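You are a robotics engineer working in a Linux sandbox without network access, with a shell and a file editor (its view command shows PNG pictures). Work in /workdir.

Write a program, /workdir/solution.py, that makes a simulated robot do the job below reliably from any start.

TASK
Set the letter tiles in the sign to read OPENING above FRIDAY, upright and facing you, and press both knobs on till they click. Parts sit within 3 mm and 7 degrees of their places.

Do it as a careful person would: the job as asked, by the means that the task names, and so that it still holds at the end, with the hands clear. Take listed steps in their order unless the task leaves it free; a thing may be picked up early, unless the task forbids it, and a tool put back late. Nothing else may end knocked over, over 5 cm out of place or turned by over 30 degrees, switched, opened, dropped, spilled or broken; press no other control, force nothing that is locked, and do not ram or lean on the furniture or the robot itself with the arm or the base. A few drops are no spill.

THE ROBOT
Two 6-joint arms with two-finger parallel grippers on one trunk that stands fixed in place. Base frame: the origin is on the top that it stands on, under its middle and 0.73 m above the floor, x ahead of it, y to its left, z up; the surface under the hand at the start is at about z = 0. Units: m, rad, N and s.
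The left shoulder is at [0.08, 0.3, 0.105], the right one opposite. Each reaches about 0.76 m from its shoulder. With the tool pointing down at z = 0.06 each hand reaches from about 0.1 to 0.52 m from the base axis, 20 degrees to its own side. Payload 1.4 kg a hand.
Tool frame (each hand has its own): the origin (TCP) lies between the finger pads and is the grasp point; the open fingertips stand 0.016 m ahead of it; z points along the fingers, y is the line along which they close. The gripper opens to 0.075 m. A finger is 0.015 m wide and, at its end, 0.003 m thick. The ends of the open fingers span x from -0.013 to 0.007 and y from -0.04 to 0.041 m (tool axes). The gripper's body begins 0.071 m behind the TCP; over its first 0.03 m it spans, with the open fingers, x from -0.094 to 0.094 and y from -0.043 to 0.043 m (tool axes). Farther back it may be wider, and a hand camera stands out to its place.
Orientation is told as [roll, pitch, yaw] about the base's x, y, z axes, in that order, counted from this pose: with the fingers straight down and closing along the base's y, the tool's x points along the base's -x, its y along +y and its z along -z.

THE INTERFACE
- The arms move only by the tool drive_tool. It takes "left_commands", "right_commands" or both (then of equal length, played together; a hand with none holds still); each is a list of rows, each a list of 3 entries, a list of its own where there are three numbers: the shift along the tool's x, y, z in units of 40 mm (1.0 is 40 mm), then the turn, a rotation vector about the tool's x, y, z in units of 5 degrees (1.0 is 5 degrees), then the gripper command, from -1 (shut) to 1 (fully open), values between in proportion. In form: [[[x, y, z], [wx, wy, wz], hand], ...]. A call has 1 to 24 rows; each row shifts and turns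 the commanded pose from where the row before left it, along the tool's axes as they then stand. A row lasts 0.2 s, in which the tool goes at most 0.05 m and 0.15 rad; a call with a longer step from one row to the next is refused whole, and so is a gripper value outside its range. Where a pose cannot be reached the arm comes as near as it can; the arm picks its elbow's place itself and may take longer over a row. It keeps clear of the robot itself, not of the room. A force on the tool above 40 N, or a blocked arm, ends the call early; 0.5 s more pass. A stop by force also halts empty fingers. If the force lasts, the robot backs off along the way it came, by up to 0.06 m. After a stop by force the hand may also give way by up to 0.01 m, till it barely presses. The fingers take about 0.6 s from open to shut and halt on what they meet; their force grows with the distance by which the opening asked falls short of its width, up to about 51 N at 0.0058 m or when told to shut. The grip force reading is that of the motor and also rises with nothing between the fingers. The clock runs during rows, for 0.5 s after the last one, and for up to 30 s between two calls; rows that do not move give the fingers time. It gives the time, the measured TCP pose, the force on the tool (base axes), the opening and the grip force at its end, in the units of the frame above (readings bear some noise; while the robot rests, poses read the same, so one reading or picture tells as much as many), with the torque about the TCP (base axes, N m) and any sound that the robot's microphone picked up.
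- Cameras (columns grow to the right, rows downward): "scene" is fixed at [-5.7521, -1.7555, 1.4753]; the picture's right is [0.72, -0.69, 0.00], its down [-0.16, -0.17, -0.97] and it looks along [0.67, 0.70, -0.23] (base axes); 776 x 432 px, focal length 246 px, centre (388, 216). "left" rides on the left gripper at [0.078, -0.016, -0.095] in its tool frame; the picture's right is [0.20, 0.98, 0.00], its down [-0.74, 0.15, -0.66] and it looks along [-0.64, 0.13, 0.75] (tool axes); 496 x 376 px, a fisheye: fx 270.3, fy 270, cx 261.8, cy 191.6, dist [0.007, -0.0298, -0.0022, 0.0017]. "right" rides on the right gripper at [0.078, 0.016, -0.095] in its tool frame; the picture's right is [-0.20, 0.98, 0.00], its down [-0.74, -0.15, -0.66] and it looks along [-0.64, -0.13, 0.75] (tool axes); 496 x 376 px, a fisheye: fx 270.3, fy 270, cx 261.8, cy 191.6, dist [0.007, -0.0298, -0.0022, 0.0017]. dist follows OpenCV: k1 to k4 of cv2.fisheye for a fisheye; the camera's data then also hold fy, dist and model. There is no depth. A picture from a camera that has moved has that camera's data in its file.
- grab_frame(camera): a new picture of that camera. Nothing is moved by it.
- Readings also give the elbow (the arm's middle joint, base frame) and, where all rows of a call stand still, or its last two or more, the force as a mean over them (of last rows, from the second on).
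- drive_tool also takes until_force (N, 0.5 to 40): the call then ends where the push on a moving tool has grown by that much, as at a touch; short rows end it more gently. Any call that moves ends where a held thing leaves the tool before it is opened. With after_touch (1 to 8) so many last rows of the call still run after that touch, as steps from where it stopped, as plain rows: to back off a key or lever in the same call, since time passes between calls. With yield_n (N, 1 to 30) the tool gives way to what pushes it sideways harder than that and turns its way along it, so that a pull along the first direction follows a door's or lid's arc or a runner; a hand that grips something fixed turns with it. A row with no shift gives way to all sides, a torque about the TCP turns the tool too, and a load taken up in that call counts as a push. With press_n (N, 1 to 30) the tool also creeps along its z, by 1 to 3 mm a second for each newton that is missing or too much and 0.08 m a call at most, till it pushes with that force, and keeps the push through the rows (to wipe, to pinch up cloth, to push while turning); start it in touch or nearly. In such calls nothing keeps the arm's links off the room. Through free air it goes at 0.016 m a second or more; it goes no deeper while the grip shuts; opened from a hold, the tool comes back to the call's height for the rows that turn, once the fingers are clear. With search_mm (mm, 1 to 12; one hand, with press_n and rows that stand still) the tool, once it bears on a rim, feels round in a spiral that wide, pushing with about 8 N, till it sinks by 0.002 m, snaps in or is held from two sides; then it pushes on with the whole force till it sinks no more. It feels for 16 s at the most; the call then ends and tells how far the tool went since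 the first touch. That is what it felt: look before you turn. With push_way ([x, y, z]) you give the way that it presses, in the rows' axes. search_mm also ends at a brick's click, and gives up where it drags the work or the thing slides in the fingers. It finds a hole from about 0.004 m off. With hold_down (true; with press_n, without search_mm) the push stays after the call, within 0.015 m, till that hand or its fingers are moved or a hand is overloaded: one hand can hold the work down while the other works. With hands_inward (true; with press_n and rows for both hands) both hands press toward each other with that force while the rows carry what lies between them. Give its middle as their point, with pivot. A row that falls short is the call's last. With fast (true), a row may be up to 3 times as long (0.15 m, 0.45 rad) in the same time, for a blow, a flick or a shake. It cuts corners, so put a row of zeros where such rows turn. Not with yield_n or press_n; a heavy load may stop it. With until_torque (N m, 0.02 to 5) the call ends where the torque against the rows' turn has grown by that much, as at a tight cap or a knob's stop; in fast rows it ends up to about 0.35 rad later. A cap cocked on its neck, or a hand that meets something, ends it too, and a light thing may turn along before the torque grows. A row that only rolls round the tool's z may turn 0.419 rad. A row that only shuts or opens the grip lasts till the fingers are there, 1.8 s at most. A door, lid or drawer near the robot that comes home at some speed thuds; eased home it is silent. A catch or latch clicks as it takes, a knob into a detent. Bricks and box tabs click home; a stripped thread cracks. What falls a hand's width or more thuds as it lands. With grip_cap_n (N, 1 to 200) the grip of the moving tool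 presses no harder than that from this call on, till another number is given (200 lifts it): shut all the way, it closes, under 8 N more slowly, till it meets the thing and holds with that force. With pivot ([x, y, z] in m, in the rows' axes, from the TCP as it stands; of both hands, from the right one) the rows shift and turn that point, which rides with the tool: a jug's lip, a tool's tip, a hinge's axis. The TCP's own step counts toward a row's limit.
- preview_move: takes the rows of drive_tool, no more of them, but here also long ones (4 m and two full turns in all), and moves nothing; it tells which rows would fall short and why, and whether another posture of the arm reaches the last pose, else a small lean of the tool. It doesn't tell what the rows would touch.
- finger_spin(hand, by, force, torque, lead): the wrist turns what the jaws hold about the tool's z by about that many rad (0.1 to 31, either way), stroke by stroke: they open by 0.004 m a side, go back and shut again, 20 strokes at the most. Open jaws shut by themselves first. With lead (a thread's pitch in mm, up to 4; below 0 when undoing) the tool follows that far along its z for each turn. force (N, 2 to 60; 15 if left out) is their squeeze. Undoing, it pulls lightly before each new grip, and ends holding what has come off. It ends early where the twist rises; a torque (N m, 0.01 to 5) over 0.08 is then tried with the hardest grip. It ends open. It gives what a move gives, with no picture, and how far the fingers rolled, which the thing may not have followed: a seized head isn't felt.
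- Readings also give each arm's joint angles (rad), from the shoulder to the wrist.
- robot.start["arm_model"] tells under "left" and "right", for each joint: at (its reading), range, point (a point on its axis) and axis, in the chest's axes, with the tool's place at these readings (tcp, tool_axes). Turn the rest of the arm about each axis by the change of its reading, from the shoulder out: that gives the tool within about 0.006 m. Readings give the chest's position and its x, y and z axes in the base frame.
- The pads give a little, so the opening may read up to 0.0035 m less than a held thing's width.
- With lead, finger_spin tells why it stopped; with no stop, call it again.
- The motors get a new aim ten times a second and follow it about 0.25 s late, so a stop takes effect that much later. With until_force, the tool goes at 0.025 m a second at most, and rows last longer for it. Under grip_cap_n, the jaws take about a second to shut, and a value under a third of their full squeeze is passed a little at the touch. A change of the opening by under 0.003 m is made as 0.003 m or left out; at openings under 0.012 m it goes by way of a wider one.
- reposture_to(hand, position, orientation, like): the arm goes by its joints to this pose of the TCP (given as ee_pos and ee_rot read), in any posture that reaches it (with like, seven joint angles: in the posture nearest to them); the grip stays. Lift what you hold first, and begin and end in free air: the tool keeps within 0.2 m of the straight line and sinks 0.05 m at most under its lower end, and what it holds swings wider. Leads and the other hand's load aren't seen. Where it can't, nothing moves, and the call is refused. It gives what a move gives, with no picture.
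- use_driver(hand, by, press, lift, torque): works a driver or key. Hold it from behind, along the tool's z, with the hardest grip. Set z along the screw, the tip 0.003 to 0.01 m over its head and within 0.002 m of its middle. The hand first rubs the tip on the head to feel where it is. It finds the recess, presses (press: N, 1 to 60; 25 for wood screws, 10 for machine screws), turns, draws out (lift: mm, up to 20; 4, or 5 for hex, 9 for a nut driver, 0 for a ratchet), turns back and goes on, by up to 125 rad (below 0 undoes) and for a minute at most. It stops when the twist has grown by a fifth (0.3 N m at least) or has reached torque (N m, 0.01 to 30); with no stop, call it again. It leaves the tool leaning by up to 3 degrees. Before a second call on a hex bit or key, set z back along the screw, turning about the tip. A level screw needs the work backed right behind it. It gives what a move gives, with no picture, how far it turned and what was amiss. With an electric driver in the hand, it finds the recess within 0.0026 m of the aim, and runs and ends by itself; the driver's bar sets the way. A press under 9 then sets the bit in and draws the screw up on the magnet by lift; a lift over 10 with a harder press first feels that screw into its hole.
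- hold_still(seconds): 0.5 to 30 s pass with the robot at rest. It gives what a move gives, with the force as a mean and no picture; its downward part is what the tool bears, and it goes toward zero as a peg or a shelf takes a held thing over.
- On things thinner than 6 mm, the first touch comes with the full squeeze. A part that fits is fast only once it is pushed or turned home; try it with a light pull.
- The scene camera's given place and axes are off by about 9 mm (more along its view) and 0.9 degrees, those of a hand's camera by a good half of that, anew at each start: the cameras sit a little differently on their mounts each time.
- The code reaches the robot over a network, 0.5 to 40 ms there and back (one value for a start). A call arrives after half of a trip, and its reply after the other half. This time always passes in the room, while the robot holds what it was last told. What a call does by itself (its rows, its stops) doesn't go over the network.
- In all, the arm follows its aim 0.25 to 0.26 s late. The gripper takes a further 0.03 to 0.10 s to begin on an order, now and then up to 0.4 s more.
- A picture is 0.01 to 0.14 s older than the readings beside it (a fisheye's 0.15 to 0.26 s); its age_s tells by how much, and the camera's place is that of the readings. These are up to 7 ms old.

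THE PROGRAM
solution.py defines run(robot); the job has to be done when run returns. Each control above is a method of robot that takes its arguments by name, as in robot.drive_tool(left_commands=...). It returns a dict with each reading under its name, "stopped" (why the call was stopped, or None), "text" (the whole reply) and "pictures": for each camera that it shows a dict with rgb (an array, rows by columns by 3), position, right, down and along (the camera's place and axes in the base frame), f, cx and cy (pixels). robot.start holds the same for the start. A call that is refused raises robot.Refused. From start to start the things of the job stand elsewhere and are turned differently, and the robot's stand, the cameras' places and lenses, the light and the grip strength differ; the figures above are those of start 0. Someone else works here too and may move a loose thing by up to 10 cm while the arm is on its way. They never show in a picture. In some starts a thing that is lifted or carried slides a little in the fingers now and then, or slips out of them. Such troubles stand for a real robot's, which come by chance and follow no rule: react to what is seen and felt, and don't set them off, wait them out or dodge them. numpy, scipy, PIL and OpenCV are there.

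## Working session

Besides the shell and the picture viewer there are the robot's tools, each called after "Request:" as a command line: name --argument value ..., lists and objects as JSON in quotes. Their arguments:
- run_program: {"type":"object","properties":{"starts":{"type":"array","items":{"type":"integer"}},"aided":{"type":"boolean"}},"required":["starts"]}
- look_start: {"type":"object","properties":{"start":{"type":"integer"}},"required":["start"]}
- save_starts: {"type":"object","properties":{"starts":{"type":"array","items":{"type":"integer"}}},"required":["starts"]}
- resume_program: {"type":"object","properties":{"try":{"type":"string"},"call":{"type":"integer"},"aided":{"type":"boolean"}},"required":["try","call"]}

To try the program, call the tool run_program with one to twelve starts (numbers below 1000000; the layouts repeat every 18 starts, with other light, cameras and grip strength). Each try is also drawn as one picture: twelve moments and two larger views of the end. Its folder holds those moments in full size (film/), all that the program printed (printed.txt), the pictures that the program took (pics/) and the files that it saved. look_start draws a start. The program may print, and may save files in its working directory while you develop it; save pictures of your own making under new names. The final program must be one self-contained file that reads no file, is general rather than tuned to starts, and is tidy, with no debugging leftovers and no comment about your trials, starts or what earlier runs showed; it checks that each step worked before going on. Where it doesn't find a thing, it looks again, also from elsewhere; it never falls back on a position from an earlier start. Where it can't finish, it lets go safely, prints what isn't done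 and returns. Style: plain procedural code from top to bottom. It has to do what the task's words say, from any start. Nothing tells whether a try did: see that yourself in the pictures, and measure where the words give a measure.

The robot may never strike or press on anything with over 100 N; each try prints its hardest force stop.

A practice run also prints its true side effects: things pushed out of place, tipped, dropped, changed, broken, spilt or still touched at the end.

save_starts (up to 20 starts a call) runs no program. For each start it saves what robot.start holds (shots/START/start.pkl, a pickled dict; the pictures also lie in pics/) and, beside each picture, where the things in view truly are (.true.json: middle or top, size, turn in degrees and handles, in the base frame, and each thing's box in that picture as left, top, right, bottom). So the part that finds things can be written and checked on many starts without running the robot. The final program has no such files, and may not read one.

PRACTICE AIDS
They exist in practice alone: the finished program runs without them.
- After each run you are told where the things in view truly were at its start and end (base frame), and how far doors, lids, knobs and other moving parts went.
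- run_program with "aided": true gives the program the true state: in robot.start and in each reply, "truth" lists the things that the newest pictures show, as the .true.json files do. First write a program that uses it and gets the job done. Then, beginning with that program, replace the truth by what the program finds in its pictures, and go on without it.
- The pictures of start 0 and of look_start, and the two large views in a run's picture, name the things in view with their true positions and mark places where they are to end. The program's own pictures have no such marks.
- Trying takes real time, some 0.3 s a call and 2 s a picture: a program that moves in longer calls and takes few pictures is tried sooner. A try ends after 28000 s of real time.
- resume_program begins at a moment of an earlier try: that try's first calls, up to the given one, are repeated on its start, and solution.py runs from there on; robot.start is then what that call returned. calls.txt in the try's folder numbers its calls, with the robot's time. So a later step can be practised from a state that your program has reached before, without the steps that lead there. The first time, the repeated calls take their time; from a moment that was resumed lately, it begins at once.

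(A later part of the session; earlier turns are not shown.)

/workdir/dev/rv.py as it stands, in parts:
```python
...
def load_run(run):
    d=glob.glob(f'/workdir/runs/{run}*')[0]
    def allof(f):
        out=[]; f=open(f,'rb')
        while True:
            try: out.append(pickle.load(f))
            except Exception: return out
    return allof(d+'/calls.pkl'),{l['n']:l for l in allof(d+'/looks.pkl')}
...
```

```bash
cd /workdir; cat src/pz_run.py; cat src/p9k_knobs.py
```

```text
# ---------------------------------------------------------------- the job

def attempt(step, *arguments):
    """Do a step; if it fails, say why and get the hands clear. Tells whether it worked."""
    try:
        step(*arguments)
        return True
    except Trouble as trouble:
        print(f"{trouble}; trying anew")
    for hand in SIDE:
        try:
            withdraw(hand)
        except Trouble as trouble:
            print(trouble)
    return False


def begin(robot):
    vars(W).clear()
    W.robot, W.q, W.opening, W.mount, W.costs, W.merit = robot, {}, {}, {}, {}, {}
    W.parts, W.found, W.doubted, W.adrift, W.misses, W.clicks, W.leaning = [], set(), set(), set(SIDE), [], 0, False
    take_reply(robot.start)
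    W.command = {hand: W.q[hand].copy() for hand in SIDE}
    W.grip = {hand: 0.075 for hand in SIDE}
    W.trail = {hand: TRAIL.copy() for hand in SIDE}
    W.trail_cov = {hand: np.array([np.diag(row ** 2) for row in TRAIL_SPREAD]) for hand in SIDE}
    W.tiles, W.knobs = [], [Record(name=f"the {count} knob", shape=KNOB, where="lost", pose=shift(0, 0, 9), failed=[], clicked=False)
                            for count in ("first", "second")]
    reset_filter()
    make_seats()


def take_stock():
    """Find the fixtures, read the tiles in the holders and find the knobs."""
    rise_from_start()
    pics = survey()
    W.tiles = [Record(name="a spare tile", shape=TILE, where="seated", seat=seat, pose=np.eye(4), slant=0.0, wedged=False,
                      letter=None, votes=0, views=0) for seat in W.seats if seat.fixture != "sign"]
    W.parts = W.tiles + W.knobs
    for knob in W.knobs:
        sight_loose(pics, knob, math.inf)
    for hand in SIDE:
        attempt(inspect, hand)
    give_letters()
    note("letters", "".join(tile.letter or "-" for tile in W.tiles), np.array([np.max(tile.votes / (tile.views + 1e-6)) for tile in W.tiles]))
    for knob in W.knobs:
        if knob.where == "lost":
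            attempt(search, knob, pics)


def clear_sign():
    """A knob on or beside the sign would be hard to take once the tiles stand there: move it away first."""
    for knob in W.knobs * 3:
        free_hands()
        if knob.where == "lost" and knob.pose[2, 3] < 1:
            attempt(search, knob)
        if knob.where == "loose" and gap_to_sign(knob.pose[:3, 3]) < 0.045:
            cost, *way = best_shift(knob, 0.06)
            if cost < math.inf:
                attempt(shift_knob, knob, *way)


def free_hands():
    """Put down what a hand still holds after a step that failed: a tile in a free slot, else on the table."""
    for hand in list(SIDE) * 2:
        part = held(hand)
        for seat in spare_seats(hand, part)[:2] if part and part.shape is TILE else []:
            if held(hand):
                attempt(seat_tile, hand, part, seat)
        if held(hand):
            attempt(lay_aside, hand, part)
    if any(map(held, SIDE)):
        raise Trouble("a hand finds no place for what it holds")


def set_tiles():
    """Carry the tiles to their slots, look the sign over, and straighten those that are wedged."""
    checked = False
    for _ in range(50):
        free_hands()
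        for name in sorted(W.doubted):
            attempt(inspect, name)
        tile, seat = next_hop()
        wedged = [tile for tile in W.tiles if is_done(tile) and tile.wedged]
        if tile:
            carry_tile(tile, seat)
        elif wedged:
            attempt(straighten, wedged[0])
        elif checked:
            return
        checked = not (tile or wedged) and attempt(inspect, "sign")


def set_knobs():
    W.costs = {key: cost for key, cost in W.costs.items() if len(key) != 4}
    for _ in range(24):
        free_hands()
        waiting = [knob for knob in W.knobs if not knob.clicked]
        if waiting:
            attempt(advance_knob, min(waiting, key=lambda knob: best_mounting(knob, knob.pose)[0] if knob.where == "loose" else -1))


def run(robot):
    begin(robot)
    try:
        take_stock()
        clear_sign()
        set_tiles()
        set_knobs()
        set_tiles()
    except Trouble as trouble:
        print(trouble)
    for hand in SIDE:
        attempt(park, hand)
    undone = [f"slot {seat.name} lacks its {seat.letter}" for seat in W.seats[:13] if not (occupant(seat) and is_done(occupant(seat)))]
    undone += [f"{tile.name} is wedged" for tile in W.tiles if is_done(tile) and tile.wedged]
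    undone += [f"{knob.name} is not pressed on" for knob in W.knobs if not knob.clicked]
    print("Not done: " + "; ".join(undone) if undone else "The sign is set and both knobs have clicked.")
# ---------------------------------------------------------------- planning the knobs' ways

MOUNT_OPENING = 33 * MM


def finger_tips(opening):
    return np.array([(x, k * (opening / MM / 2 + 2.6), 16) for x in (-5.5, 5.9) for k in (-1, 1)]) * MM


def level_grip(point, height, heading, pitch, lean, opening):
    """The tool's pose for gripping a thing about a point at some height over the table, as deep as the table lets it."""
    R = rz(heading) @ rx(lean * DEG) @ ry(-pitch * DEG) @ DOWN
    drop = -(finger_tips(opening) + (2 * MM, 0, -16 * MM)) @ R[2]
    depth = min(11 * MM, (height - 1 * MM - drop.max()) / -R[2, 2])
    return frame(R, point) @ shift(2 * MM, 0, depth - 16 * MM), depth


def standing(pose):
    return pose[2, 2] > 0.7


def knob_grip(pose, grip):
    """A grip is (quarter turns from the knob's axis, pitch, lean, play): even quarters take the ball, odd ones both ends.

    Gives the tool's pose, the opening, and how far the fingers reach past the knob's middle.
    """
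    quarter, pitch, lean, play = grip
    along = pose[:3, 0] if standing(pose) else pose[:3, 2]
    by_ends = round(quarter) % 2 and not standing(pose)
    opening = 2 * BALL_RADIUS + 12.5 * MM * by_ends + play * MM
    T, depth = level_grip(carry(pose, (0, 0, -6 * MM * by_ends)), BALL_RADIUS + 12 * MM * standing(pose),
                          math.atan2(along[1], along[0]) + quarter * math.pi / 2, pitch, lean, opening)
    return T, opening, depth


def over(hand, T, heights, slack=1 * DEG):
    """Tool poses straight above T."""
    poses = column(hand, T, T[:3, 3], T[:3, 1], heights, slack)
    if not poses:
        raise Trouble(f"the {hand} arm does not reach")
    return poses


def hold_cost(hand, room, T, balls):
    """How awkward it is to bring the tool down to this pose; inf if it can't be done."""
    if spare(joints_for(hand, T)) < 4 * DEG:
        return math.inf
    poses = column(hand, T, T[:3, 3], T[:3, 1], [0.004, 0.018, 0.034, 0.05])
    if len(poses) < 4 or tilt_between(T, poses[1]) > 5 * DEG:
        return math.inf
    joints = [joints_for(hand, pose) for pose in poses]
    clear = min(arm_gap(room, hand, q, balls) + 0.2 * (pose[2, 3] - T[2, 3]) for q, pose in zip(joints, poses))
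    body = min(arm_gap(room, hand, q, balls[balls[:, 2] < -0.06]) for q in joints[:2])
    radius = norm((T[:3, 3] - foot(hand))[:2])
    if clear < -4 * MM or body < 2 * MM:
        return math.inf
    return (0.08 * max(0, 5.5 - clear / MM) ** 2 + 0.04 * max(0, 12 - body / MM) + 0.03 * max(0, 12 - spare(joints[0]) / DEG)
            + 0.01 * tilt_between(T, poses[-1]) / DEG + 6 * max(0, radius - 0.42) + 30 * max(0, 0.16 - radius))


def post_hold(hand, post, grip):
    """The best turn for a knob on this post when the tool is at this pose in the knob's frame: cost and turn."""
    room, balls = obstacles(hand, [part for part in W.parts if part.where == "loose"]), hand_balls(hand, MOUNT_OPENING)
    trials = []
    for yaw in np.arange(36) * 10 * DEG:
        T = seat_pose(post) @ frame(rz(yaw), (0, 0, 0.002)) @ grip
        q = joints_for(hand, T)
        if spare(q) > 5 * DEG and spare(joints_for(hand, shift(0, 0, 0.04) @ T)) > 3 * DEG:
            body, tips = arm_gap(room, hand, q, balls[balls[:, 2] < -0.02]), gap(room, T, balls)
            cost = 0.06 * max(0, 15 - body / MM) + 0.08 * max(0, 4 - tips / MM) + 0.03 * max(0, 15 - spare(q) / DEG)
            cost += 0.15 * abs(q[5]) + 0.15 * abs(q[4] - math.pi / 2) + 3 * max(0, norm((T[:3, 3] - foot(hand))[:2]) - 0.45)
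            trials.append((cost if body > 5 * MM and tips > -3 * MM else math.inf, frame(rz(yaw))))
    return min(trials, key=lambda trial: trial[0], default=(math.inf, None))


def knob_picks(knob, pose, grips):
    """The ways to pick up a knob at this pose, the best first, as (cost, hand, grip)."""
    picks, things = [], world_things(0.04, [knob])
    for hand in SIDE:
        room = obstacles(hand, [knob])
        for grip in grips:
            quarter, pitch, lean, play = grip
            T, opening, depth = knob_grip(pose, grip)
            cost = hold_cost(hand, room, T, hand_balls(hand, opening)) if depth > 4.5 * MM else math.inf
            if cost < math.inf:
                cost += 0.02 * abs(lean) + 0.02 * max(0, pitch) + 0.05 * (14 - play) + 0.1 * max(0, 8 - depth / MM)
                cost += 0.3 * (round(quarter) % 2) + abs(quarter - round(quarter))
                cost += sum(norm(place - pose[:3, 3]) < 0.02 and tried[:3] == (hand, quarter, pitch) for place, tried in knob.failed)
                seen = [view_quality(hand, shift(0, 0, rise) @ T, carry(pose, KNOB_BALLS[:, :3]), UP, things) > 0 for rise in (0.024, 0.06)]
                picks.append((cost + 2 - 1.5 * seen[0].mean() - 0.5 * seen[1].mean(), hand, grip))
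    return sorted(picks, key=lambda pick: pick[0])


def free_posts():
    return [post for post in W.posts if not occupant(post)]


def post_cost(hand, post, pose, grip):
    key = (hand, post.name, grip, standing(pose))
    if key not in W.costs:
        W.costs[key] = post_hold(hand, post, inv(pose) @ knob_grip(pose, grip)[0])[0]
    return W.costs[key]


def best_mounting(knob, pose):
    """The cheapest way from this pose straight onto a post, turning the knob upright on the way: cost, hand, grip, post."""
    grips = [(0, -36, lean, 14) for lean in (0, -10, 10)]
    if standing(pose):
        grips = [(quarter / 2, pitch, 0, 14) for quarter in range(8) for pitch in (0, 20)]
    return min(((cost + post_cost(hand, post, pose, grip), hand, grip, post)
                for cost, hand, grip in knob_picks(knob, pose, grips)[:6] for post in free_posts()),
               key=lambda trial: trial[0], default=(math.inf, None, None, None))


def free_spots(part):
    """Places on the table, well apart, with room around them and within easy reach."""
    radius = np.hypot(TABLE_POINTS[:, 0] - 0.06, np.abs(TABLE_POINTS[:, 1]) - 0.3)
    clear = clearance(as_room(table_blocks([part])), TABLE_POINTS)
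    usable = (on_table(TABLE_POINTS) > 0.8) & (TABLE_POINTS[:, 0] > 0.14) & (radius > 0.16) & (radius < 0.43) & (clear > 0.035)
    spots = []
    for k in np.argsort(0.3 * np.abs(radius - 0.23) - np.minimum(clear, 0.1)):
        if usable[k] and all(norm(TABLE_POINTS[k] - spot) > 0.055 for spot in spots):
            spots.append(TABLE_POINTS[k])
    return spots[:30]


def onward_cost(knob, pose):
    """What it takes to get a knob from this pose onto a post, at once or after one more shift."""
    lying = resting_poses(KNOB, pose[:3, 3])[0]
    hands = [hand for hand in SIDE if any(post_cost(hand, post, lying, (0, -36, 0, 14)) < 1.5 for post in free_posts())]
    away = min(norm(pose[:3, 3] - foot(hand)) for hand in hands or SIDE)
    return min(best_mounting(knob, pose)[0], 2.5 + 10 * max(0, away - 0.38))


def best_shift(knob, least_gap=0.0):
    """The cheapest way to lay a knob down elsewhere so that it can go on a post from there: cost, hand, grip, new pose."""
    grips = [(quarter, pitch, lean, play) for quarter in (0, 0.8, 1, 1.2, 2, 2.8, 3, 3.2) for pitch in (0, -18, 18, -36, 36)
             for lean in (0, -10, 10, -20, 20) for play in (14, 7)]
    picks = knob_picks(knob, knob.pose, grips)
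    picks = [pick for hand in SIDE for pick in [pick for pick in picks if pick[1] == hand][:6]]
    stances = [pose for spot in free_spots(knob) if picks and gap_to_sign(spot) > least_gap
               for pose in resting_poses(KNOB, spot) if standing(pose) == standing(knob.pose)]
    onward = [onward_cost(knob, pose) for pose in stances]
    best, rooms = (math.inf, None, None, None), {hand: obstacles(hand, [knob]) for hand in SIDE}
    for k in np.argsort(onward):
        for cost, hand, grip in picks:
            if cost + onward[k] < best[0]:
                T, opening, _ = knob_grip(stances[k], grip)
                cost += onward[k] + hold_cost(hand, rooms[hand], T, hand_balls(hand, opening + 0.004))
                best = min(best, (cost, hand, grip, stances[k]), key=lambda trial: trial[0])
    return best


def gap_to_sign(point):
    return clearance(as_room(fixture_blocks("sign")), point[None])[0]


# ---------------------------------------------------------------- carrying knobs

KNOB_SLACK = np.array([3 * DEG, 3 * DEG, 2 * DEG, 2 * MM, 1 * MM, 1 * MM])
PEG_SLACK = np.array([2 * DEG, 2 * DEG, 10 * DEG, 0.6 * MM, 0.6 * MM, 1.5 * MM])
PEG = 12 * MM


def touch_down(hand, T):
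    """Lower the tool to about pose T, till it or its load rests on something. Tells whether it does."""
    for depth in np.array([1, 5, 9]) * MM:
        follow(hand, over(hand, T, [-depth], 0), 0.005, False)
        note("  down", depth / MM, (tool_now(hand)[2, 3] - T[2, 3]) / MM, W.reply[hand + "_wrist_force"])
        if W.reply[hand + "_wrist_force"][2] > 4 or tool_now(hand)[2, 3] - T[2, 3] + depth > 5 * MM:
            return True
    return False


def pick_knob(hand, knob, grip):
    """Take a loose knob, looking at it again on the way down."""
    def grip_poses(heights):
        return over(hand, knob_grip(knob.pose, grip)[0], heights)

    def offset(height):
        return log6(inv(grip_poses([height])[0]) @ tool_now(hand))

    def check(radius, needed=True):
        before = knob.pose
        if not sight_loose([look(hand)], knob, 0.16 if needed else 0.03):
            quality = view_quality(hand, tool_now(hand), carry(before, KNOB_BALLS[:, :3]), UP, world_things(opening, [knob]))
            if not needed or quality.min() == 0:
                return
            knob.where = "lost"
            raise Trouble(f"{knob.name} is not where it was")
        if standing(knob.pose):
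            knob.pose[:3, :3] = before[:3, :3] if standing(before) else np.eye(3)
        if norm(knob.pose[:3, 3] - before[:3, 3]) > radius or knob.pose[:3, 2] @ before[:3, 2] < math.cos(15 * DEG):
            raise Trouble(f"{knob.name} lies otherwise than thought")

    park(OTHER[hand])
    W.grip[hand] = opening = knob_grip(knob.pose, grip)[1]
    knob.failed.append((knob.pose[:3, 3], (hand,) + grip))
    travel(hand, joints_or_trouble(hand, grip_poses(rise_heights(0, 0.06))[-1]))
    check(0.015)
    follow(hand, grip_poses(rise_heights(0.026, 0.045))[::-1])
    check(0.008)
    if abs(offset(0.026)[4]) > (grip[3] / 2 - 3) * MM:
        nudge(hand, np.eye(4), grip_poses([0.026])[0], KNOB_SLACK)
    follow(hand, grip_poses([0.006, 0.015])[::-1], 0.008, False)
    if W.reply[hand + "_wrist_force"][2] > 4 or touch_down(hand, grip_poses([0])[0]):
        learn_height(hand, finger_tips(opening), floor_at(knob.pose[:3, 3]))
    check(0.015, False)
    for _ in range(3):
        note("pick knob", offset(0) / ([DEG] * 3 + [MM] * 3))
        if (np.abs(offset(0)) < 1.7 * KNOB_SLACK).all() or offset(0)[5] < -9 * MM:
            break
        nudge(hand, np.eye(4), grip_poses([0])[0], KNOB_SLACK, False)
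    if offset(0)[5] > -6 * MM:
        set_grip(hand, SHUT)
    note("gripped", W.opening[hand] / MM)
    if abs(W.opening[hand] + 1 * MM - opening + grip[3] * MM) > 3.5 * MM:
        set_grip(hand, opening)
        raise Trouble(f"{knob.name} is not gripped")
    knob.failed.pop()
    knob.pose = inv(tool_now(hand)) @ knob.pose
    knob.pose[1, 3] = 0 if abs(knob.pose[1, 2]) < 0.7 else math.copysign(6 * MM, knob.pose[1, 2])
    knob.gripped, knob.where = knob.pose, hand
    follow(hand, over(hand, tool_now(hand), rise_heights(0.012, 0.06), 0))
    pic = look(hand)
    note("held", log6(inv(knob.gripped) @ knob.pose)[:3] / DEG, knob.pose[:3, 3] / MM, pic.held.good, pic.held.count, *pic.note)
    knob.gripped = knob.pose


def lay_down(hand, part, T):
    """Put what the hand holds down on the table, with the tool about at pose T."""
    def height(tool):
        return carry(tool @ part.pose, np.concatenate([piece.points for piece in part.shape]))[:, 2].min()

    travel(hand, joints_or_trouble(hand, over(hand, T, rise_heights(0, 0.05), 0)[-1]))
    look(hand)
    T = shift(0, 0, -height(T)) @ T
    follow(hand, over(hand, T, rise_heights(0.008, 0.035), 0)[::-1])
    touch_down(hand, T)
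    ease(hand)
    part.pose, part.where = tool_now(hand) @ part.pose, "loose"
    set_grip(hand, W.opening[hand] + 12 * MM)
    follow(hand, over(hand, tool_now(hand), rise_heights(0.012, 0.06), 0))
    if not sight_loose([look(hand)], part):
        part.where = "lost"


def lay_aside(hand, part):
    """Put what the hand holds down at any free place that it reaches."""
    room, balls = obstacles(hand), hand_balls(hand, W.opening[hand] + 12 * MM)
    stances = [pose @ inv(part.pose) for spot in free_spots(part) for pose in resting_poses(part.shape, spot)]
    stances += [tool_pose(spot + 0.02 * UP, heading) for spot in free_spots(part) for heading in np.arange(-90, 91, 45) * DEG]
    costs = [hold_cost(hand, room, T, balls) + 2 * (k >= len(stances) - 5 * len(free_spots(part))) for k, T in enumerate(stances)]
    if min(costs, default=math.inf) == math.inf:
        raise Trouble(f"there is no place for {part.name}")
    lay_down(hand, part, stances[np.argmin(costs)])


def sight_mounted(pic, knob):
    """Whether the picture shows a knob on its post."""
    M = inv(pic.camera) @ seat_pose(knob.seat)
    seen = fit(pic, KNOB, M, spread(1.5, np.array([1.5, 1.5, 3])), scenery(pic, [knob]), 8)
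    note("mounted", log6(inv(M) @ seen.M)[3:] / MM, seen.good, seen.count, seen.support, overlap(pic, knob, seen.M))
    return seen.good > 0.45 or overlap(pic, knob, seen.M) > 0.6


def mount_knob(hand, knob, post):
    """Slip the knob in the hand over the peg of a post, and let go."""
    def goal(height, aside):
        return seat_pose(post) @ shift(*aside, height) @ turn

    def offset():
        return carry(inv(seat_pose(post)) @ tool_now(hand) @ knob.pose, (0, 0, -COLLAR_END)) + COLLAR_END * UP

    def aim(height, aside, free=True):
        nudge(hand, knob.pose @ shift(0, 0, -COLLAR_END), goal(height, aside) @ shift(0, 0, -COLLAR_END), PEG_SLACK, free)
        note("  aimed", height / MM, offset() / MM, W.reply[hand + "_wrist_force"])

    cost, turn = post_hold(hand, post, inv(knob.pose))
    if cost == math.inf:
        raise Trouble(f"the {hand} arm does not reach {post.name}")
    travel(hand, joints_or_trouble(hand, goal(0.04, (0, 0)) @ inv(knob.pose)))
    look_at(hand, "sign")
    note("above", offset() / MM)
    ahead = unit(((turn @ inv(knob.pose))[:2, 2]))
    for along, across in ((0, 0), (0, 0), (2.5, 0), (-2.5, 0), (0, 2), (0, -2), (4.5, 0), (-4.5, 0)):
        aside = (along * ahead + across * ahead[::-1] * (-1, 1)) * MM
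        aim(PEG + 12 * MM, aside)
        if norm(offset()[:2] - aside) > 5 * MM:
            aim(PEG + 10 * MM, aside)
        pic = look_at(hand, "sign")
        note("near", offset() / MM, pic.held.good, pic.held.support, pic.fits["sign"].good, *pic.note)
        for _ in range(4):
            if norm(offset()[:2] - aside) < 1.2 * MM and offset()[2] < PEG + 6 * MM:
                break
            aim(PEG + 4 * MM, aside)
        aim(PEG - 7 * MM, aside, False)
        aim(0, aside, False)
        look(hand)
        note("down", offset() / MM)
        if offset()[2] < PEG / 2 and norm(offset()[:2]) < 7 * MM:
            break
    else:
        raise Trouble(f"{knob.name} does not go onto {post.name}")
    knob.where, knob.seat, knob.pose = "seated", post, np.eye(4)
    set_grip(hand, MOUNT_OPENING)
    follow(hand, over(hand, tool_now(hand), [0.012, 0.025, 0.04], 0))
    sight_mounted(look(hand), knob)


def press_knob(knob):
    """Press a knob home with the tips of the nearly shut fingers, till it clicks."""
    def press_pose(heading, pitch, height):
        return tool_pose(seat_pose(knob.seat)[:3, 3] + height * UP, heading, pitch) @ shift(0, 0, -0.029)

    trials = []
    for hand in SIDE:
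        room, balls = obstacles(hand, [knob]), hand_balls(hand, 0.008)
        radial = math.atan2(*(seat_pose(knob.seat)[:3, 3] - foot(hand))[1::-1])
        for aside, pitch in itertools.product(np.arange(-60, 61, 30) * DEG, np.arange(5, 36, 5) * DEG):
            joints = [joints_for(hand, press_pose(radial + aside, pitch, height)) for height in (0, 0.025)]
            if min(map(spare, joints)) > 3 * DEG and arm_gap(room, hand, joints[0], balls) > 8 * MM:
                trials.append((abs(pitch - 7 * DEG) + 0.1 * abs(aside), hand, (radial + aside, pitch)))
    if not trials:
        raise Trouble(f"neither arm reaches {knob.seat.name}")
    _, hand, way = min(trials)
    park(OTHER[hand])
    W.grip[hand] = 0.008
    travel(hand, joints_or_trouble(hand, press_pose(*way, 0.025)))
    for force in (24, 30):
        if not sight_mounted(look_at(hand, "sign"), knob):
            knob.pose, knob.where = seat_pose(knob.seat), "lost"
            raise Trouble(f"{knob.name} is not on {knob.seat.name}")
        for _ in range(4):
            nudge(hand, np.eye(4), press_pose(*way, 0.007), GRIP_SLACK * (1, 1, 3, 0.5, 1, 1))
            if norm((inv(press_pose(*way, 0.007)) @ tool_now(hand))[:3, 3] * (1, 1, 0.5)) < 2 * MM:
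                break
        nudge(hand, np.eye(4), press_pose(*way, -0.002), GRIP_SLACK * (1, 1, 3, 0.5, 1, 1), False)
        note("tips", (inv(press_pose(*way, 0)) @ tool_now(hand))[:3, 3] / MM, W.reply[hand + "_wrist_force"], np.array(way) / DEG)
        play({hand: [W.command[hand]] * 12}, press_n=force)
        note("pressed", (inv(press_pose(*way, 0)) @ tool_now(hand))[:3, 3] / MM, W.reply[hand + "_wrist_force"])
        knob.clicked = W.clicks > sum(other.clicked for other in W.knobs)
        W.command[hand] = W.q[hand].copy()
        follow(hand, over(hand, tool_now(hand), [0.015, 0.03, 0.045], 0), free=False)
        W.adrift.add(hand)
        resync(hand)
        follow(hand, [press_pose(*way, height) for height in (0.012, 0.03)])
        if knob.clicked:
            return
    raise Trouble(f"{knob.name} does not click")


def shift_knob(knob, hand, grip, pose):
    print(f"{knob.name}: to a better place with the {hand} hand")
    note(str(grip), pose[:3, 3] / MM)
    pick_knob(hand, knob, grip)
    lay_down(hand, knob, knob_grip(pose, grip)[0])


def advance_knob(knob):
    """Do the next thing that a knob needs: find it, shift it, put it on a post or press it."""
    if knob.where == "lost":
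        search(knob)
    elif knob.where == "seated":
        press_knob(knob)
    else:
        cost, hand, grip, post = best_mounting(knob, knob.pose)
        shifting = best_shift(knob) if cost > 1 else (math.inf,)
        note("costs", cost, shifting[0])
        if shifting[0] + 0.6 < cost:
            shift_knob(knob, *shifting[1:])
        elif cost < math.inf:
            print(f"{knob.name}: to {post.name} with the {hand} hand")
            pick_knob(hand, knob, grip)
            mount_knob(hand, knob, post)
        else:
            knob.where = "lost"
            raise Trouble(f"there is no way to take {knob.name}")
```

```bash
cd /workdir; grep -v "   move" runs/020_start142/log.txt | cut -c1-220 | grep -n -E "knob|costs|loose|search" | sed -n 20,140p; cat src/p7t_loose.py
```

```text
178: 333 PRINT the first knob: to the left post with the left hand
179: 336 loose the first knob 10 0.92 0.42 0.99 76 0.16 [334.4 496.6 13.1] [-0.63 0.77 0.10]
180: 338 loose the first knob 10 0.91 0.38 0.99 94 0.23 [334.6 496.9 13.7] [-0.63 0.77 0.11]
184: 342 loose the first knob 10 0.91 0.36 0.95 107 0.14 [334.3 496.5 12.1] [-0.63 0.77 0.11]
185: 342 pick knob [-0.14 0.49 -0.11 0.28 0.97 -0.64]
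206: 371 costs inf inf
207: 371 PRINT there is no way to take the second knob; trying anew
208: 371 loose the second knob 0
209: 374 loose the second knob 9 0.76 0.33 0.96 47 0.36 [303.0 -1.4 22.8] [-0.08 -0.99 0.11]
210: 374 costs inf inf
211: 374 PRINT there is no way to take the second knob; trying anew
212: 375 loose the second knob 0
213: 377 loose the second knob 9 0.78 0.32 0.98 49 0.27 [303.0 -0.9 23.1] [-0.08 -0.99 0.11]
214: 377 costs inf inf
215: 377 PRINT there is no way to take the second knob; trying anew
216: 378 loose the second knob 0
217: 380 loose the second knob 9 0.78 0.31 1.00 49 2.76 [302.9 -1.3 23.4] [-0.08 -0.99 0.11]
218: 380 costs inf inf
219: 380 PRINT there is no way to take the second knob; trying anew
220: 381 loose the second knob 0
221: 383 loose the second knob 9 0.77 0.30 0.96 49 0.24 [303.0 -1.5 23.2] [-0.07 -0.99 0.11]
222: 383 costs inf inf
223: 383 PRINT there is no way to take the second knob; trying anew
224: 384 loose the second knob 0
225: 386 loose the second knob 9 0.78 0.30 1.00 49 0.28 [302.9 -1.1 23.1] [-0.08 -0.99 0.11]
226: 386 costs inf inf
227: 386 PRINT there is no way to take the second knob; trying anew
228: 387 loose the second knob 0
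229: 389 loose the second knob 9 0.79 0.32 0.98 48 0.33 [303.2 -1.0 22.9] [-0.08 -0.99 0.11]
230: 389 costs inf inf
231: 389 PRINT there is no way to take the second knob; trying anew
232: 390 loose the second knob 0
233: 392 loose the second knob 9 0.76 0.32 0.98 49 0.36 [302.8 -1.1 22.8] [-0.07 -0.99 0.11]
234: 392 costs inf inf
235: 392 PRINT there is no way to take the second knob; trying anew
236: 393 loose the second knob 0
237: 395 loose the second knob 9 0.79 0.34 0.98 47 0.31 [303.2 -1.0 22.9] [-0.07 -0.99 0.11]
238: 395 costs inf inf
239: 395 PRINT there is no way to take the second knob; trying anew
240: 396 loose the second knob 0
241: 398 loose the second knob 9 0.76 0.31 1.00 48 0.21 [303.0 -1.3 23.3] [-0.08 -0.99 0.11]
242: 398 costs inf inf
243: 398 PRINT there is no way to take the second knob; trying anew
244: 399 loose the second knob 0
245: 401 loose the second knob 9 0.77 0.32 1.00 48 2.73 [303.0 -0.8 22.9] [-0.09 -0.99 0.11]
246: 401 costs inf inf
247: 401 PRINT there is no way to take the second knob; trying anew
262: 405 PRINT Not done: the second knob is not pressed on
# ---------------------------------------------------------------- loose parts

TABLE_POINTS = np.array([(x, y, 0.0) for x in np.arange(0.125, 0.58, 0.025) for y in np.arange(-0.775, 0.78, 0.025)
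                         if 0.11 < math.hypot(x - 0.06, abs(y) - 0.3) < 0.52])


def floor_at(point):
    """The height of the table, or of the sign's base, under a point."""
    local = carry(inv(fixture_pose("sign")), point)
    return 12 * MM * (abs(local[0]) < 0.05 and abs(local[1]) < 0.205)


def resting_poses(shape, point):
    """The ways in which a part may rest on a level surface, with its middle over this point."""
    at = shift(point[0], point[1], floor_at(point))
    turns = [at @ frame(rz(yaw)) for yaw in np.arange(8) * 45 * DEG]
    if shape is KNOB:
        return [T @ frame(ry(84 * DEG), (0.004, 0, BALL_RADIUS)) for T in turns] + [at @ shift(0, 0, COLLAR_END)]
    return turns + [T @ frame(ry(90 * DEG) @ rz(flip), (-TILE_TALL / 2, 0, TILE_THICK / 2)) for T in turns[:4] for flip in (0, math.pi)]


def colours_of(part):
    return [BRASS] if part.shape is KNOB else [CREAM, INK, BROWN, WOOD]


def strays(pic, part):
    """Places where the picture shows a patch like this part that nothing known explains."""
    known = [thing for thing in scenery(pic, [part, "sign"])]
    known.append(([piece for piece in FIXTURES["sign"] if piece.material == BRASS], inv(pic.camera) @ fixture_pose("sign")))
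    areas = (100, 1300) if part.shape is KNOB else (500, 5000)
    mask = np.uint8((pic.chance[..., colours_of(part)].sum(-1) > 127) & in_view(PIXELS) & ~mask_of(known, 3))
    _, _, stats, middles = cv2.connectedComponentsWithStats(cv2.morphologyEx(mask, cv2.MORPH_OPEN, np.ones((4, 4))))
    eye, places = pic.camera[:3, 3], []
    for area, way in zip(stats[1:, 4], rays_of(middles[1:]) @ pic.camera[:3, :3].T):
        point = eye - way * (eye[2] - 0.012) / min(way[2], -0.01)
        point = eye + (point - eye) * (1 - floor_at(point) / (eye[2] - 0.012))
        distance = norm(point - eye)
        if distance < 0.5 and areas[0] < area * (distance / FOCAL[0] / MM) ** 2 < areas[1] and norm(TABLE_POINTS - point * (1, 1, 0)).min() < 0.08:
            places.append(point)
    return places


def fit_loose(pic, part, pose, turn, move, reach):
    """Fit a part that is thought to lie at this pose; turn and move are the doubts about and along the base's axes."""
    axes = np.kron(np.eye(2), pose[:3, :3])
    seen = fit(pic, part.shape, inv(pic.camera) @ pose, axes.T @ spread(np.array(turn), np.array(move)) @ axes,
               scenery(pic, [part]), reach)
    seen.pose = pic.camera @ seen.M
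    seen.merit = overlap(pic, part, seen.M) - 0.004 * seen.strain - 0.05 * (pose[2, 2] > 0.7)
    return seen


def overlap(pic, part, M):
    """How well a part at pose M in the camera covers the patch of its colour in the picture, from 0 to 1."""
    pixels = project(carry(M, np.concatenate([piece.points for piece in part.shape])))
    if not in_view(pixels).any():
        return 0.0
    margin = 0.35 * np.ptp(pixels, axis=0).max()
    (left, top), (right, bottom) = np.int32(np.clip([pixels.min(0) - margin, pixels.max(0) + margin], 0, SIZE))
    window = (slice(top, bottom, 1 + int(margin / 20)), slice(left, right, 1 + int(margin / 20)))
    rays, chance = RAYS[window].reshape(-1, 3), pic.chance[window].reshape(-1, 8) / 255
    depth, material, _ = cast(rays, scenery(pic, [part]))
    inside, telling = cast(rays, [(part.shape, M)])[0] < depth, ~np.isin(material, colours_of(part))
    alike = chance[:, colours_of(part)].sum(1)
    shown = np.maximum(alike, chance[:, [CREAM, WOOD]].sum(1))
    share = np.sum(inside & telling) * window[0].step ** 2 / cv2.contourArea(cv2.convexHull(np.float32(pixels)))
    return shown[inside & telling].sum() / (np.sum(inside & telling) + alike[~inside & telling].sum() + 12) * min(1, share + 0.3) ** 0.5


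def sight_loose(pics, part, radius=0.16):
    """Find a part in some pictures, within a radius of where it last was. Tells whether it is there."""
    others = [other.pose[:3, 3] for other in W.parts if other.where == "loose" and other is not part and other.shape is part.shape]
    places = [(norm(point - pic.camera[:3, 3]), pic, point) for pic in pics for point in strays(pic, part)
              if norm(point - part.pose[:3, 3]) < radius and all(norm(point - other) > 0.025 for other in others)]
    starts = [(pic, pose) for _, pic, point in sorted(places, key=lambda place: place[0])[:8] for pose in resting_poses(part.shape, point)]
    starts += [(pic, part.pose) for pic in pics if part.where == "loose"]
    trials = [fit_loose(pic, part, pose, (2, 2, 25), (7, 7, 4), 8) for pic, pose in starts]
    best = max(trials, key=lambda seen: seen.merit + 0.2 * seen.good, default=None)
    note("loose", part.name, len(trials), *([best.merit, best.support, best.good, best.count, best.strain, best.pose[:3, 3] / MM, best.pose[:3, 2]] if best else []))
    if best is None or best.merit < 0.55 or best.good < 0.55:
        return False
    part.pose, part.where = best.pose, "loose"
    return True


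def search(part, pics=()):
    """Look over the table till a part is found, first about the place where it last was."""
    points = np.array([point + (floor_at(point) + 0.012) * UP for point in TABLE_POINTS])
    apart = norm(points[:, None] - points)
    chance = 0.02 + np.exp(-(norm(points - part.pose[:3, 3]) / 0.12) ** 2)
    chance *= clearance(as_room(table_blocks([part])), points) > 0.008
    known, looks = np.zeros(len(points)), 0
    for _ in range(40):
        if sight_loose(pics, part, math.inf):
            return
        for pic in pics:
            tool = pic.camera @ inv(W.mount[pic.hand])
            known = np.maximum(known, 2.5 * view_quality(pic.hand, tool, points, UP, world_things(pic.opening, [part]))).clip(0, 0.99)
        near = (apart[np.argmax((apart < 0.1) @ (chance * (1 - known)))] < 0.12) & (chance > 0)
        hand, q, quality = best_view(points[near], UP, known[near] ** 2 * 0.9, without=[part])
        worth = hand and looks < 12 and (np.sum(quality - known[near] ** 2 * 0.9) > 0.5)
        chance[near] *= 0.3 if worth else 0.01
        pics = [look_from(hand, q)] if worth else []
        looks += len(pics)
    raise Trouble(f"{part.name} is not found")


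def on_table(points):
    """How sure it is that there is table under each point and around it."""
    cells = np.round((points[:, :2] - (GRID_X[0], GRID_Y[0])) / CELL).astype(int)
    return W.table[cells[:, 0], cells[:, 1]]
```

```bash
cd /workdir; cat src/p3_vision.py; cat src/p2_shapes.py; cat dev/rv.py
```

```text
# ---------------------------------------------------------------- pictures

# Pictures are turned by half a turn, so that the fingers hang from the top.
FOCAL, CENTRE, SIZE = np.array([270.3, 270.0]), np.array([233.2, 183.4]), (496, 376)
LENS = (0.007, -0.0298, -0.0022, 0.0017)

# How each material looks beside the gripper's body: share, then mean and spread of
# log(red / green), log(green / blue) and log(green).
LOOKS = [
    (TABLE, 1.5, (-0.16, -0.085, 1.25), (0.025, 0.025, 0.22)), (TABLE, 0.5, (-0.135, -0.06, 0.7), (0.03, 0.035, 0.35)),
    (DARK, 1.0, (-0.01, -0.01, 0.15), (0.03, 0.035, 0.22)), (DARK, 0.5, (0.02, 0.05, -0.1), (0.04, 0.045, 0.3)),
    (BASE, 0.6, (0.14, -0.03, 0.55), (0.05, 0.035, 0.28)), (BASE, 0.4, (0.27, 0.1, -0.1), (0.05, 0.055, 0.3)),
    (BRASS, 0.4, (0.35, 0.8, 0.1), (0.08, 0.16, 0.4)), (BRASS, 0.6, (0.17, 0.56, 0.85), (0.07, 0.12, 0.45)),
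    (WOOD, 0.45, (0.25, 0.36, 0.8), (0.035, 0.05, 0.3)), (WOOD, 0.55, (0.17, 0.25, 1.2), (0.035, 0.045, 0.25)),
    (CREAM, 0.7, (0.06, 0.09, 1.35), (0.04, 0.045, 0.28)), (CREAM, 0.4, (-0.01, 0.01, 1.6), (0.03, 0.04, 0.25)),
    (BROWN, 0.5, (0.39, 0.43, 0.5), (0.055, 0.065, 0.25)),
    (INK, 0.4, (0.6, 0.21, 0.15), (0.14, 0.11, 0.3)), (INK, 0.1, (0.32, 0.15, 0.65), (0.07, 0.06, 0.2)),
]
COLOUR_LOW, COLOUR_STEP, COLOUR_BINS = np.array([-0.6, -0.6, 1.7]), np.array([0.025, 0.035, 0.07]), (90, 75, 58)


def lens(angle):
    square = angle * angle
    return 1 + square * (LENS[0] + square * (LENS[1] + square * (LENS[2] + square * LENS[3])))


def project(points):
    off = np.hypot(points[..., 0], points[..., 1]) + 1e-12
    angle = np.minimum(np.arctan2(off, points[..., 2]), 1.5)
    return CENTRE + FOCAL * points[..., :2] * (angle * lens(angle) / off)[..., None]


def rays_of(pixels):
    flat = (pixels - CENTRE) / FOCAL
    angle = off = norm(flat) + 1e-12
    for _ in range(8):
        angle = off / lens(np.minimum(angle, 1.3))
    return np.concatenate([flat * (np.sin(angle) / off)[..., None], np.cos(angle)[..., None]], -1)


def in_view(pixels, margin=4):
    inside = ((pixels > margin) & (pixels < np.array(SIZE) - 1 - margin)).all(-1)
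    return inside & (norm(pixels - CENTRE) < 262)


def sample(image, pixels):
    """An image of bytes at an array of pixels (rows, columns, 2), from 0 to 1; it may have many channels."""
    at = pixels.astype(np.float32)
    if image.ndim == 3 and image.shape[2] > 4:
        return np.concatenate([sample(image[..., :4], at), sample(image[..., 4:], at)], -1)
    return cv2.remap(image, at[..., 0], at[..., 1], cv2.INTER_LINEAR, borderMode=cv2.BORDER_REPLICATE) / np.float32(255)


def colour_of(rgb):
    logs = np.log(rgb + 6)
    return np.stack([logs[..., 0] - logs[..., 1], logs[..., 1] - logs[..., 2], logs[..., 1]], -1)


def colour_bin(colour):
    bins = np.clip((colour - COLOUR_LOW) / COLOUR_STEP, 0, np.array(COLOUR_BINS) - 1).astype(int)
    return np.ravel_multi_index(np.moveaxis(bins, -1, 0), COLOUR_BINS)


def make_palette(images):
    """A table from colour to the chance of each material, for one camera's cast and exposure."""
    body = np.median([colour_of(cv2.blur(image[12:44, 180:300].astype(np.float32), (5, 5))) for image in images], (0, 1, 2))
    random = np.random.default_rng(0)
    counts = np.zeros((8, np.prod(COLOUR_BINS)), np.float32)
    for material, share, mean, deviation in LOOKS:
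        noise = random.normal(size=(60000, 3)) / np.sqrt(random.chisquare(7, (60000, 1)) / 7)
        a, b, green = (body + mean + noise * deviation).clip(-3, 8).T
        rgb = (np.exp(np.stack([green + a, green, green - b], -1)) - 6).clip(0, 255)
        counts[material] += share * np.bincount(colour_bin(colour_of(rgb)), minlength=counts.shape[1])
    counts = counts.reshape(8, *COLOUR_BINS)
    counts = (gaussian_filter(counts, (0, 1, 1, 1)) + 0.02 * gaussian_filter(counts, (0, 4, 4, 4))).reshape(8, -1)
    return np.ascontiguousarray((255 * counts / (counts.sum(0) + 1e-3)).T.round(), np.uint8)


def develop(pic):
    """Work out which material each pixel shows."""
    rgb = pic.image.astype(np.float32)
    pic.root = np.uint8(15.8 * np.sqrt(rgb + 4) + 0.5)
    pic.chance = W.palette[pic.hand][colour_bin(colour_of(cv2.GaussianBlur(rgb, (0, 0), 0.6)))]


def cast(rays, things):
    """Depth, material and index of what each ray meets first; a thing is (solids, pose in the camera)."""
    depth, material, index = np.full(len(rays), np.inf), np.full(len(rays), TABLE), np.full(len(rays), -1)
    for k, (solids, M) in enumerate(things):
        eye, ways = -M[:3, :3].T @ M[:3, 3], rays @ M[:3, :3]
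        for part in solids:
            to_middle = part.middle - eye
            gap = to_middle @ to_middle - part.radius ** 2
            near = np.flatnonzero(ways @ to_middle > math.sqrt(gap)) if gap > 0 else np.arange(len(ways))
            height = -(part.planes[:, :3] @ eye + part.planes[:, 3])
            front = height < 0
            if not len(near) or not front.any():
                continue
            rate = part.planes[:, :3] @ ways[near].T
            enter = (height[front, None] / np.minimum(rate[front], -1e-9)).max(0)
            leave = (height[~front, None] / np.maximum(rate[~front], 1e-9)).min(0)
            hit = (enter < leave) & (enter < depth[near])
            depth[near[hit]], material[near[hit]], index[near[hit]] = enter[hit], part.material, k
    return depth, material, index


def outline(solids, M, others, spacing=3.0):
    """Points on the visible edges of a thing, with their normals in the picture and the materials on both sides."""
    eye = -M[:3, :3].T @ M[:3, 3]
    ends = np.concatenate([part.points[part.edges] for part in solids])
    normals = np.concatenate([part.normals for part in solids])
    facing = np.einsum("ejk,ek->ej", normals, eye - ends[:, 0]) > 0
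    sharp = np.einsum("ek,ek->e", normals[:, 0], normals[:, 1]) < 0.6
    ends = ends[(facing[:, 0] != facing[:, 1]) | (facing[:, 0] & sharp)]
    along = ends[:, 1] - ends[:, 0]
    count = np.ceil(norm(along) * FOCAL[0] / norm(ends.mean(1) - eye) / spacing).astype(int).clip(1, 150)
    edge = np.repeat(np.arange(len(count)), count)
    share = (np.arange(len(edge)) - np.repeat(np.cumsum(count) - count, count) + 0.5) / count[edge]
    points = ends[edge, 0] + along[edge] * share[:, None]
    pixels, distance = project(carry(M, points)), norm(points - eye)
    tangent = project(carry(M, points + 1e-4 * unit(along)[edge])) - pixels
    keep = in_view(pixels) & (norm(tangent) * distance > 2e-5 * FOCAL[0])
    points, pixels, distance, across = points[keep], pixels[keep], distance[keep], unit(tangent[keep, ::-1] * (-1, 1))
    rays = rays_of(np.concatenate([pixels - 1.2 * across, pixels, pixels + 1.2 * across]))
    depth, material, index = (v.reshape(3, -1) for v in cast(rays, [(solids, M)] + others))
    keep = (depth[1] > distance - 0.7 * MM) & (index == 0).any(0) & ~((index > 0) & (depth < distance - 4 * MM)).any(0)
    return Record(points=points[keep], across=across[keep], before=material[0, keep], after=material[2, keep])


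def contrast(pic, edges, line):
    chance, each = sample(pic.chance, line), np.arange(len(line))
    return (chance[each, :, edges.after] - chance[each, :, edges.before]) * in_view(line, 0)


def match(pic, edges, pixels, reach):
    """For each edge point: how far along its normal the picture shows that edge, and how clearly."""
    step = max(0.5, reach / 5)
    steps = np.arange(-round(2.5 * reach / step) - 6, round(2.5 * reach / step) + 7) * step
    line = pixels[:, None] + edges.across[:, None] * steps[None, :, None]
    taps = np.arange(-6, 7)
    kernel = taps * np.exp(-(taps * step / max(1.5, reach / 2)) ** 2 / 2)
    score = correlate1d(contrast(pic, edges, line), kernel / kernel[7:].sum(), axis=1).clip(0, None) / 2
    if reach <= 1.5:
        slope = 3.2 * norm(correlate1d(sample(pic.root, line), [-0.5, -1, -1, 0, 1, 1, 0.5], axis=1))
        score = slope / (slope + 1) * (0.3 + score)
    score, steps, each = score[:, 6:-6], steps[6:-6], np.arange(len(pixels))
    best = np.argmax(score * np.exp(-(steps / (1.5 * reach)) ** 2 / 2), 1).clip(1, len(steps) - 2)
    for _ in range(2):
        best = (best + np.argmax([score[each, best + k] + 1e-9 * (k == 0) for k in (-1, 0, 1)], 0) - 1).clip(1, len(steps) - 2)
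    left, peak, right = (score[each, best + k] for k in (-1, 0, 1))
    between = ((right - left) / (2 * (2 * peak - left - right) + 1e-6)).clip(-0.5, 0.5)
    return steps[best] + step * between, peak * ((peak >= left) & (peak >= right))


def fit(pic, solids, M, cov, others=(), reach=12, start=np.zeros(6)):
    """Move a thing from its expected pose M in the camera, within cov, till its edges lie on the picture's.

    The result tells the pose, the share of edges that were found (good) and their number (count).
    """
    change, nudges = start, [exp6(1e-5 * axis) for axis in np.eye(6)]
    for width in [r for r in (24, 16, 12, 8, 5, 3, 2, 1.5, 1) if r <= max(reach, 2)]:
        edges = outline(solids, M @ exp6(change), list(others), 3 if width < 8 else 6)
        if len(edges.points) < 10:
            return Record(M=M, change=start, good=0.0, count=0, support=0.0, strain=0.0)
        for _ in range(2):
            now = M @ exp6(change)
            pixels = project(carry(now, edges.points))
            offset, clear = match(pic, edges, pixels, width)
            J = np.stack([((project(carry(now @ nudge, edges.points)) - pixels) * edges.across).sum(1)
                          for nudge in nudges], 1) / 1e-5
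            offset = offset + J @ change
            for _ in range(4):
                weight = (clear / width) ** 2 / (1 + ((offset - J @ change) / (0.7 * width)) ** 2) ** 2
                weight /= max(0.5, (clear ** 2).sum() / 60)
                info = J.T @ (J * weight[:, None])
                pull = np.linalg.solve(np.eye(6) + info @ cov, J.T @ (weight * offset))
                change = cov @ pull
    M = M @ exp6(change)
    line = project(carry(M, edges.points))[:, None] + edges.across[:, None] * np.array([-2.0, 2.0])[:, None]
    found = (np.diff(contrast(pic, edges, line))[:, 0] > 0.5)[edges.before != edges.after]
    return Record(M=M, change=change, pull=pull, info=info, strain=float(pull @ change),
                  support=float(np.mean(clear / (1 + (offset - J @ change) ** 2))),
                  good=float(found.mean()) if len(found) else 0.0, count=len(found))


# ---------------------------------------------------------------- shapes (millimetres)

TABLE, DARK, BASE, BRASS, WOOD, CREAM, BROWN, INK = range(8)
TILE_THICK, TILE_WIDE, TILE_TALL = 9 * MM, 44 * MM, 66 * MM
BALL_RADIUS, COLLAR_END = 12.5 * MM, 24 * MM


def solid(corners, material):
    """A convex body with its edges and face planes."""
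    points = np.array(corners, float) * MM
    hull = ConvexHull(points)
    edges, normals = [], []
    for i, (triangle, beside) in enumerate(zip(hull.simplices, hull.neighbors)):
        for k, j in enumerate(beside):
            if j > i and hull.equations[i, :3] @ hull.equations[j, :3] < 0.9995:
                edges.append(np.delete(triangle, k))
                normals.append(hull.equations[[i, j], :3])
    middle = (points.min(0) + points.max(0)) / 2
    return Record(points=points, edges=np.array(edges), normals=np.array(normals), material=material,
                  planes=np.unique(hull.equations.round(7), axis=0), middle=middle,
                  radius=norm(points - middle).max())


def box(xs, ys, zs, material):
    return solid([(x, y, z) for x in xs for y in ys for z in zs], material)


def turned(x, y, rings, material, sides=16):
    angles = np.arange(sides) * 2 * math.pi / sides
    return solid([(x + r * math.cos(a), y + r * math.sin(a), z) for r, z in rings for a in angles], material)


def rail(slots, gap, length, outer, wall, end, material):
    """A row of slots: two side walls and the dividers between them."""
    x, _, z = slots[0]
    ys = sorted(slot[1] for slot in slots)
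    first, last = ys[0] - length / 2 - end, ys[-1] + length / 2 + end
    walls = [box((x + k * gap / 2, x + k * outer / 2), (first, last), (z, z + wall), material) for k in (-1, 1)]
    spans = zip([first] + [y + length / 2 for y in ys], [y - length / 2 for y in ys] + [last])
    return walls + [box((x - gap / 2, x + gap / 2), span, (z, z + wall), material) for span in spans]


# Slots from left to right, back row first. A thing's x points away from the robot.
SIGN_ROWS = [[(30, (3 - i) * 50.1, 56) for i in range(7)], [(-30, (2.5 - i) * 50.1, 12) for i in range(6)]]
SIGN_WALL, HOLDER_WALL = 15.2, 11.0
POSTS = [(30, 192.4, 104), (30, -192.4, 104)]
HOLDER_ROWS = {hand: [[(36, (1.5 - i) * 54, 40) for i in range(4)],
                      [(-34, (1 + side / 2 - i) * 54, 12) for i in range(3)]] for hand, side in SIDE.items()}


def sign_shape():
    parts = [box((-49.6, 49.6), (-205, 205), (0, 12), BASE), box((17.1, 42.9), (-178, 178), (12, 56), BASE)]
    for row in SIGN_ROWS:
        parts += rail(row, 11.35, 46.4, 18.9, SIGN_WALL, 3.8, BRASS)
    for x, y, z in POSTS:
        parts += [turned(x, y, [(9.5, 12), (9.5, z)], BRASS),
                  turned(x, y, [(3.8, z), (3.8, z + 10), (2.3, z + 12)], BRASS, 10)]
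    return parts


def holder_shape(hand):
    parts = [box((-54.5, 54.5), (-110, 110), (0, 12), WOOD), box((22.7, 49.3), (-109.5, 109.5), (12, 40), WOOD)]
    for row in HOLDER_ROWS[hand]:
        parts += rail(row, 13, 47, 19.5, HOLDER_WALL, 3.4, WOOD)
    return parts


def drawing_shape():
    """A leaning sheet with a picture of the finished sign on it."""
    def patch(ys, heights, proud, material):
        return solid([(-96 + z * 184 / 265 - d, y, z) for y in ys for z in heights for d in (0, proud)], material)
    return [solid([(x, y, z) for x, z in ((-96, 0), (96, 0), (88, 265)) for y in (-210, 210)], CREAM),
            patch((-194, 194), (41, 53), 0.3, BASE), patch((-171, 171), (53, 131), 0.3, BASE),
            patch((-142, 142), (61, 119), 0.6, CREAM), patch((-192, -175), (53, 200), 0.3, BRASS),
            patch((175, 192), (53, 200), 0.3, BRASS)]


def finger_shapes(opening):
    """Both fingers in the tool's frame, from sections of (z, x range, y range)."""
    sections = [(16, (-5.5, 5.9), (0, 2.6)), (-4.5, (-24.3, 4.1), (0.6, 6.9)), (-36.3, (-55.2, 5.3), (3.2, 18.3))]
    return [solid([(x, k * (opening / MM / 2 + y), z) for z, xs, ys in sections[j:j + 2] for x in xs for y in ys], DARK)
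            for k in (-1, 1) for j in (0, 1)]


def hand_shape(opening):
    """All of the gripper that its own camera sees."""
    half = opening / MM / 2
    roots = [solid([(x, k * (half + y), z) for z, xs, ys in [(-36.3, (-55.2, 5.3), (3.2, 18.3)), (-57, (-70, 9), (1, 31)),
                                                             (-72, (-70, 9), (1, 31))] for x in xs for y in ys], DARK)
             for k in (-1, 1)]
    return finger_shapes(opening) + roots + [box((-100, 0), (-60, 60), (-120, -64), DARK)]


# A tile's origin is the middle of its bottom, and its letter looks along -x.
# A knob's origin is the middle of its ball, and its collar lies along -z.
TILE = [box((-4.5, 4), (-22, 22), (0, 66), CREAM), box((4, 4.5), (-21.5, 21.5), (0.5, 65.5), BROWN)]
TILE_SHADE = [box((-6, 6), (-23, 23), (63, 68), DARK)]  # between the fingers, the top of a tile lies in their shadow
KNOB = [turned(0, 0, [(10.15, -23.2), (10.15, -10.9)], BRASS),
        turned(0, 0, [(12.65 * math.cos(a * DEG), 12.65 * math.sin(a * DEG)) for a in range(-80, 81, 20)], BRASS)]
FIXTURES = {"sign": sign_shape(), "left": holder_shape("left"), "right": holder_shape("right"),
            "drawing": drawing_shape(), "carton": [box((-70, 70), (-110, 110), (0, 80), WOOD)]}


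"""Review a live run."""
from off import *
import glob
def load_run(run):
    d=glob.glob(f'/workdir/runs/{run}*')[0]
    def allof(f):
        out=[]; f=open(f,'rb')
        while True:
            try: out.append(pickle.load(f))
            except Exception: return out
    return allof(d+'/calls.pkl'),{l['n']:l for l in allof(d+'/looks.pkl')}
def image_of(calls,n): return cv2.imdecode(calls[n][2]['png'],1)[::-1,::-1].copy()
_pal={}
def pic_of(calls,looks,n):
    l=looks[n]; make_seats()
    if id(calls) not in _pal:
        first=min(looks)
        _pal[id(calls)]={h:make_palette([image_of(calls,k) for k in range(first) if calls[k][0]=='grab_frame' and calls[k][1]['camera']==h]) for h in SIDE}
    W.palette=_pal[id(calls)]
    W.state,W.cov,W.mount,W.found=l['state'].copy(),l['cov'].astype(float),l['mount'],set(l['found'])
    W.posture={h:l['q'] for h in SIDE}
    seats={s.name:s for s in W.seats+W.posts}
    W.parts=[Record(name=a,shape=TILE if t else KNOB,where=w,seat=seats.get(s),pose=p.copy(),slant=0.0,wedged=False) for a,t,w,s,p in l['parts']]
    pic=Record(hand=l['hand'],image=image_of(calls,n),q=l['q'],lag=l['lag'],opening=l['opening'],gripper=hand_shape(l['opening']),camera=l['camera'],n=n)
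    develop(pic); return pic
def label(im,t):
    cv2.putText(im,str(t),(5,18),0,0.6,(0,255,255),2); return im
def overlay(pic,scale=1):
    th=scenery(pic); return label(draw(pic,th[1:],scale,th[:1]),pic.n)
if __name__=='__main__':
    calls,looks=load_run(sys.argv[1]); ims=[]
    mode=sys.argv[3] if len(sys.argv)>3 else 'o'
    for n in eval(sys.argv[2]):
        if n not in looks: ims.append(label(image_of(calls,n)[...,::-1].copy(),n)); continue
        pic=pic_of(calls,looks,n)
        if 'r' in mode: ims.append(label((255*(pic.image[...,::-1]/255.)**0.8).astype(np.uint8),n))
        if 'o' in mode: ims.append(overlay(pic))
        if 'c' in mode: ims.append(classes(pic))
    cols=3 if len(ims)!=4 else 2
    while len(ims)%cols: ims.append(ims[0]*0)
    cv2.imwrite('/tmp/v.png',np.vstack([np.hstack(ims[i:i+cols]) for i in range(0,len(ims),cols)]))
```

```bash
cd /workdir/dev; python3 -c "
from rv import *
c,l=load_run('020_start142'); print([n for n in sorted(l) if 36<n<66])
"; python3 rv.py 020_start142 "[46,53,55,62,51,58]" r
```

```text
[39, 41, 44, 47, 52, 54, 56, 59, 63]Traceback (most recent call last):
  File "/workdir/dev/rv.py", line 34, in <module>
    if n not in looks: ims.append(label(image_of(calls,n)[...,::-1].copy(),n)); continue
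                                        ~~~~~~~~^^^^^^^^^
  File "/workdir/dev/rv.py", line 12, in image_of
    def image_of(calls,n): return cv2.imdecode(calls[n][2]['png'],1)[::-1,::-1].copy()
                                               ~~~~~~~~~~~^^^^^^^
KeyError: 'png'
```

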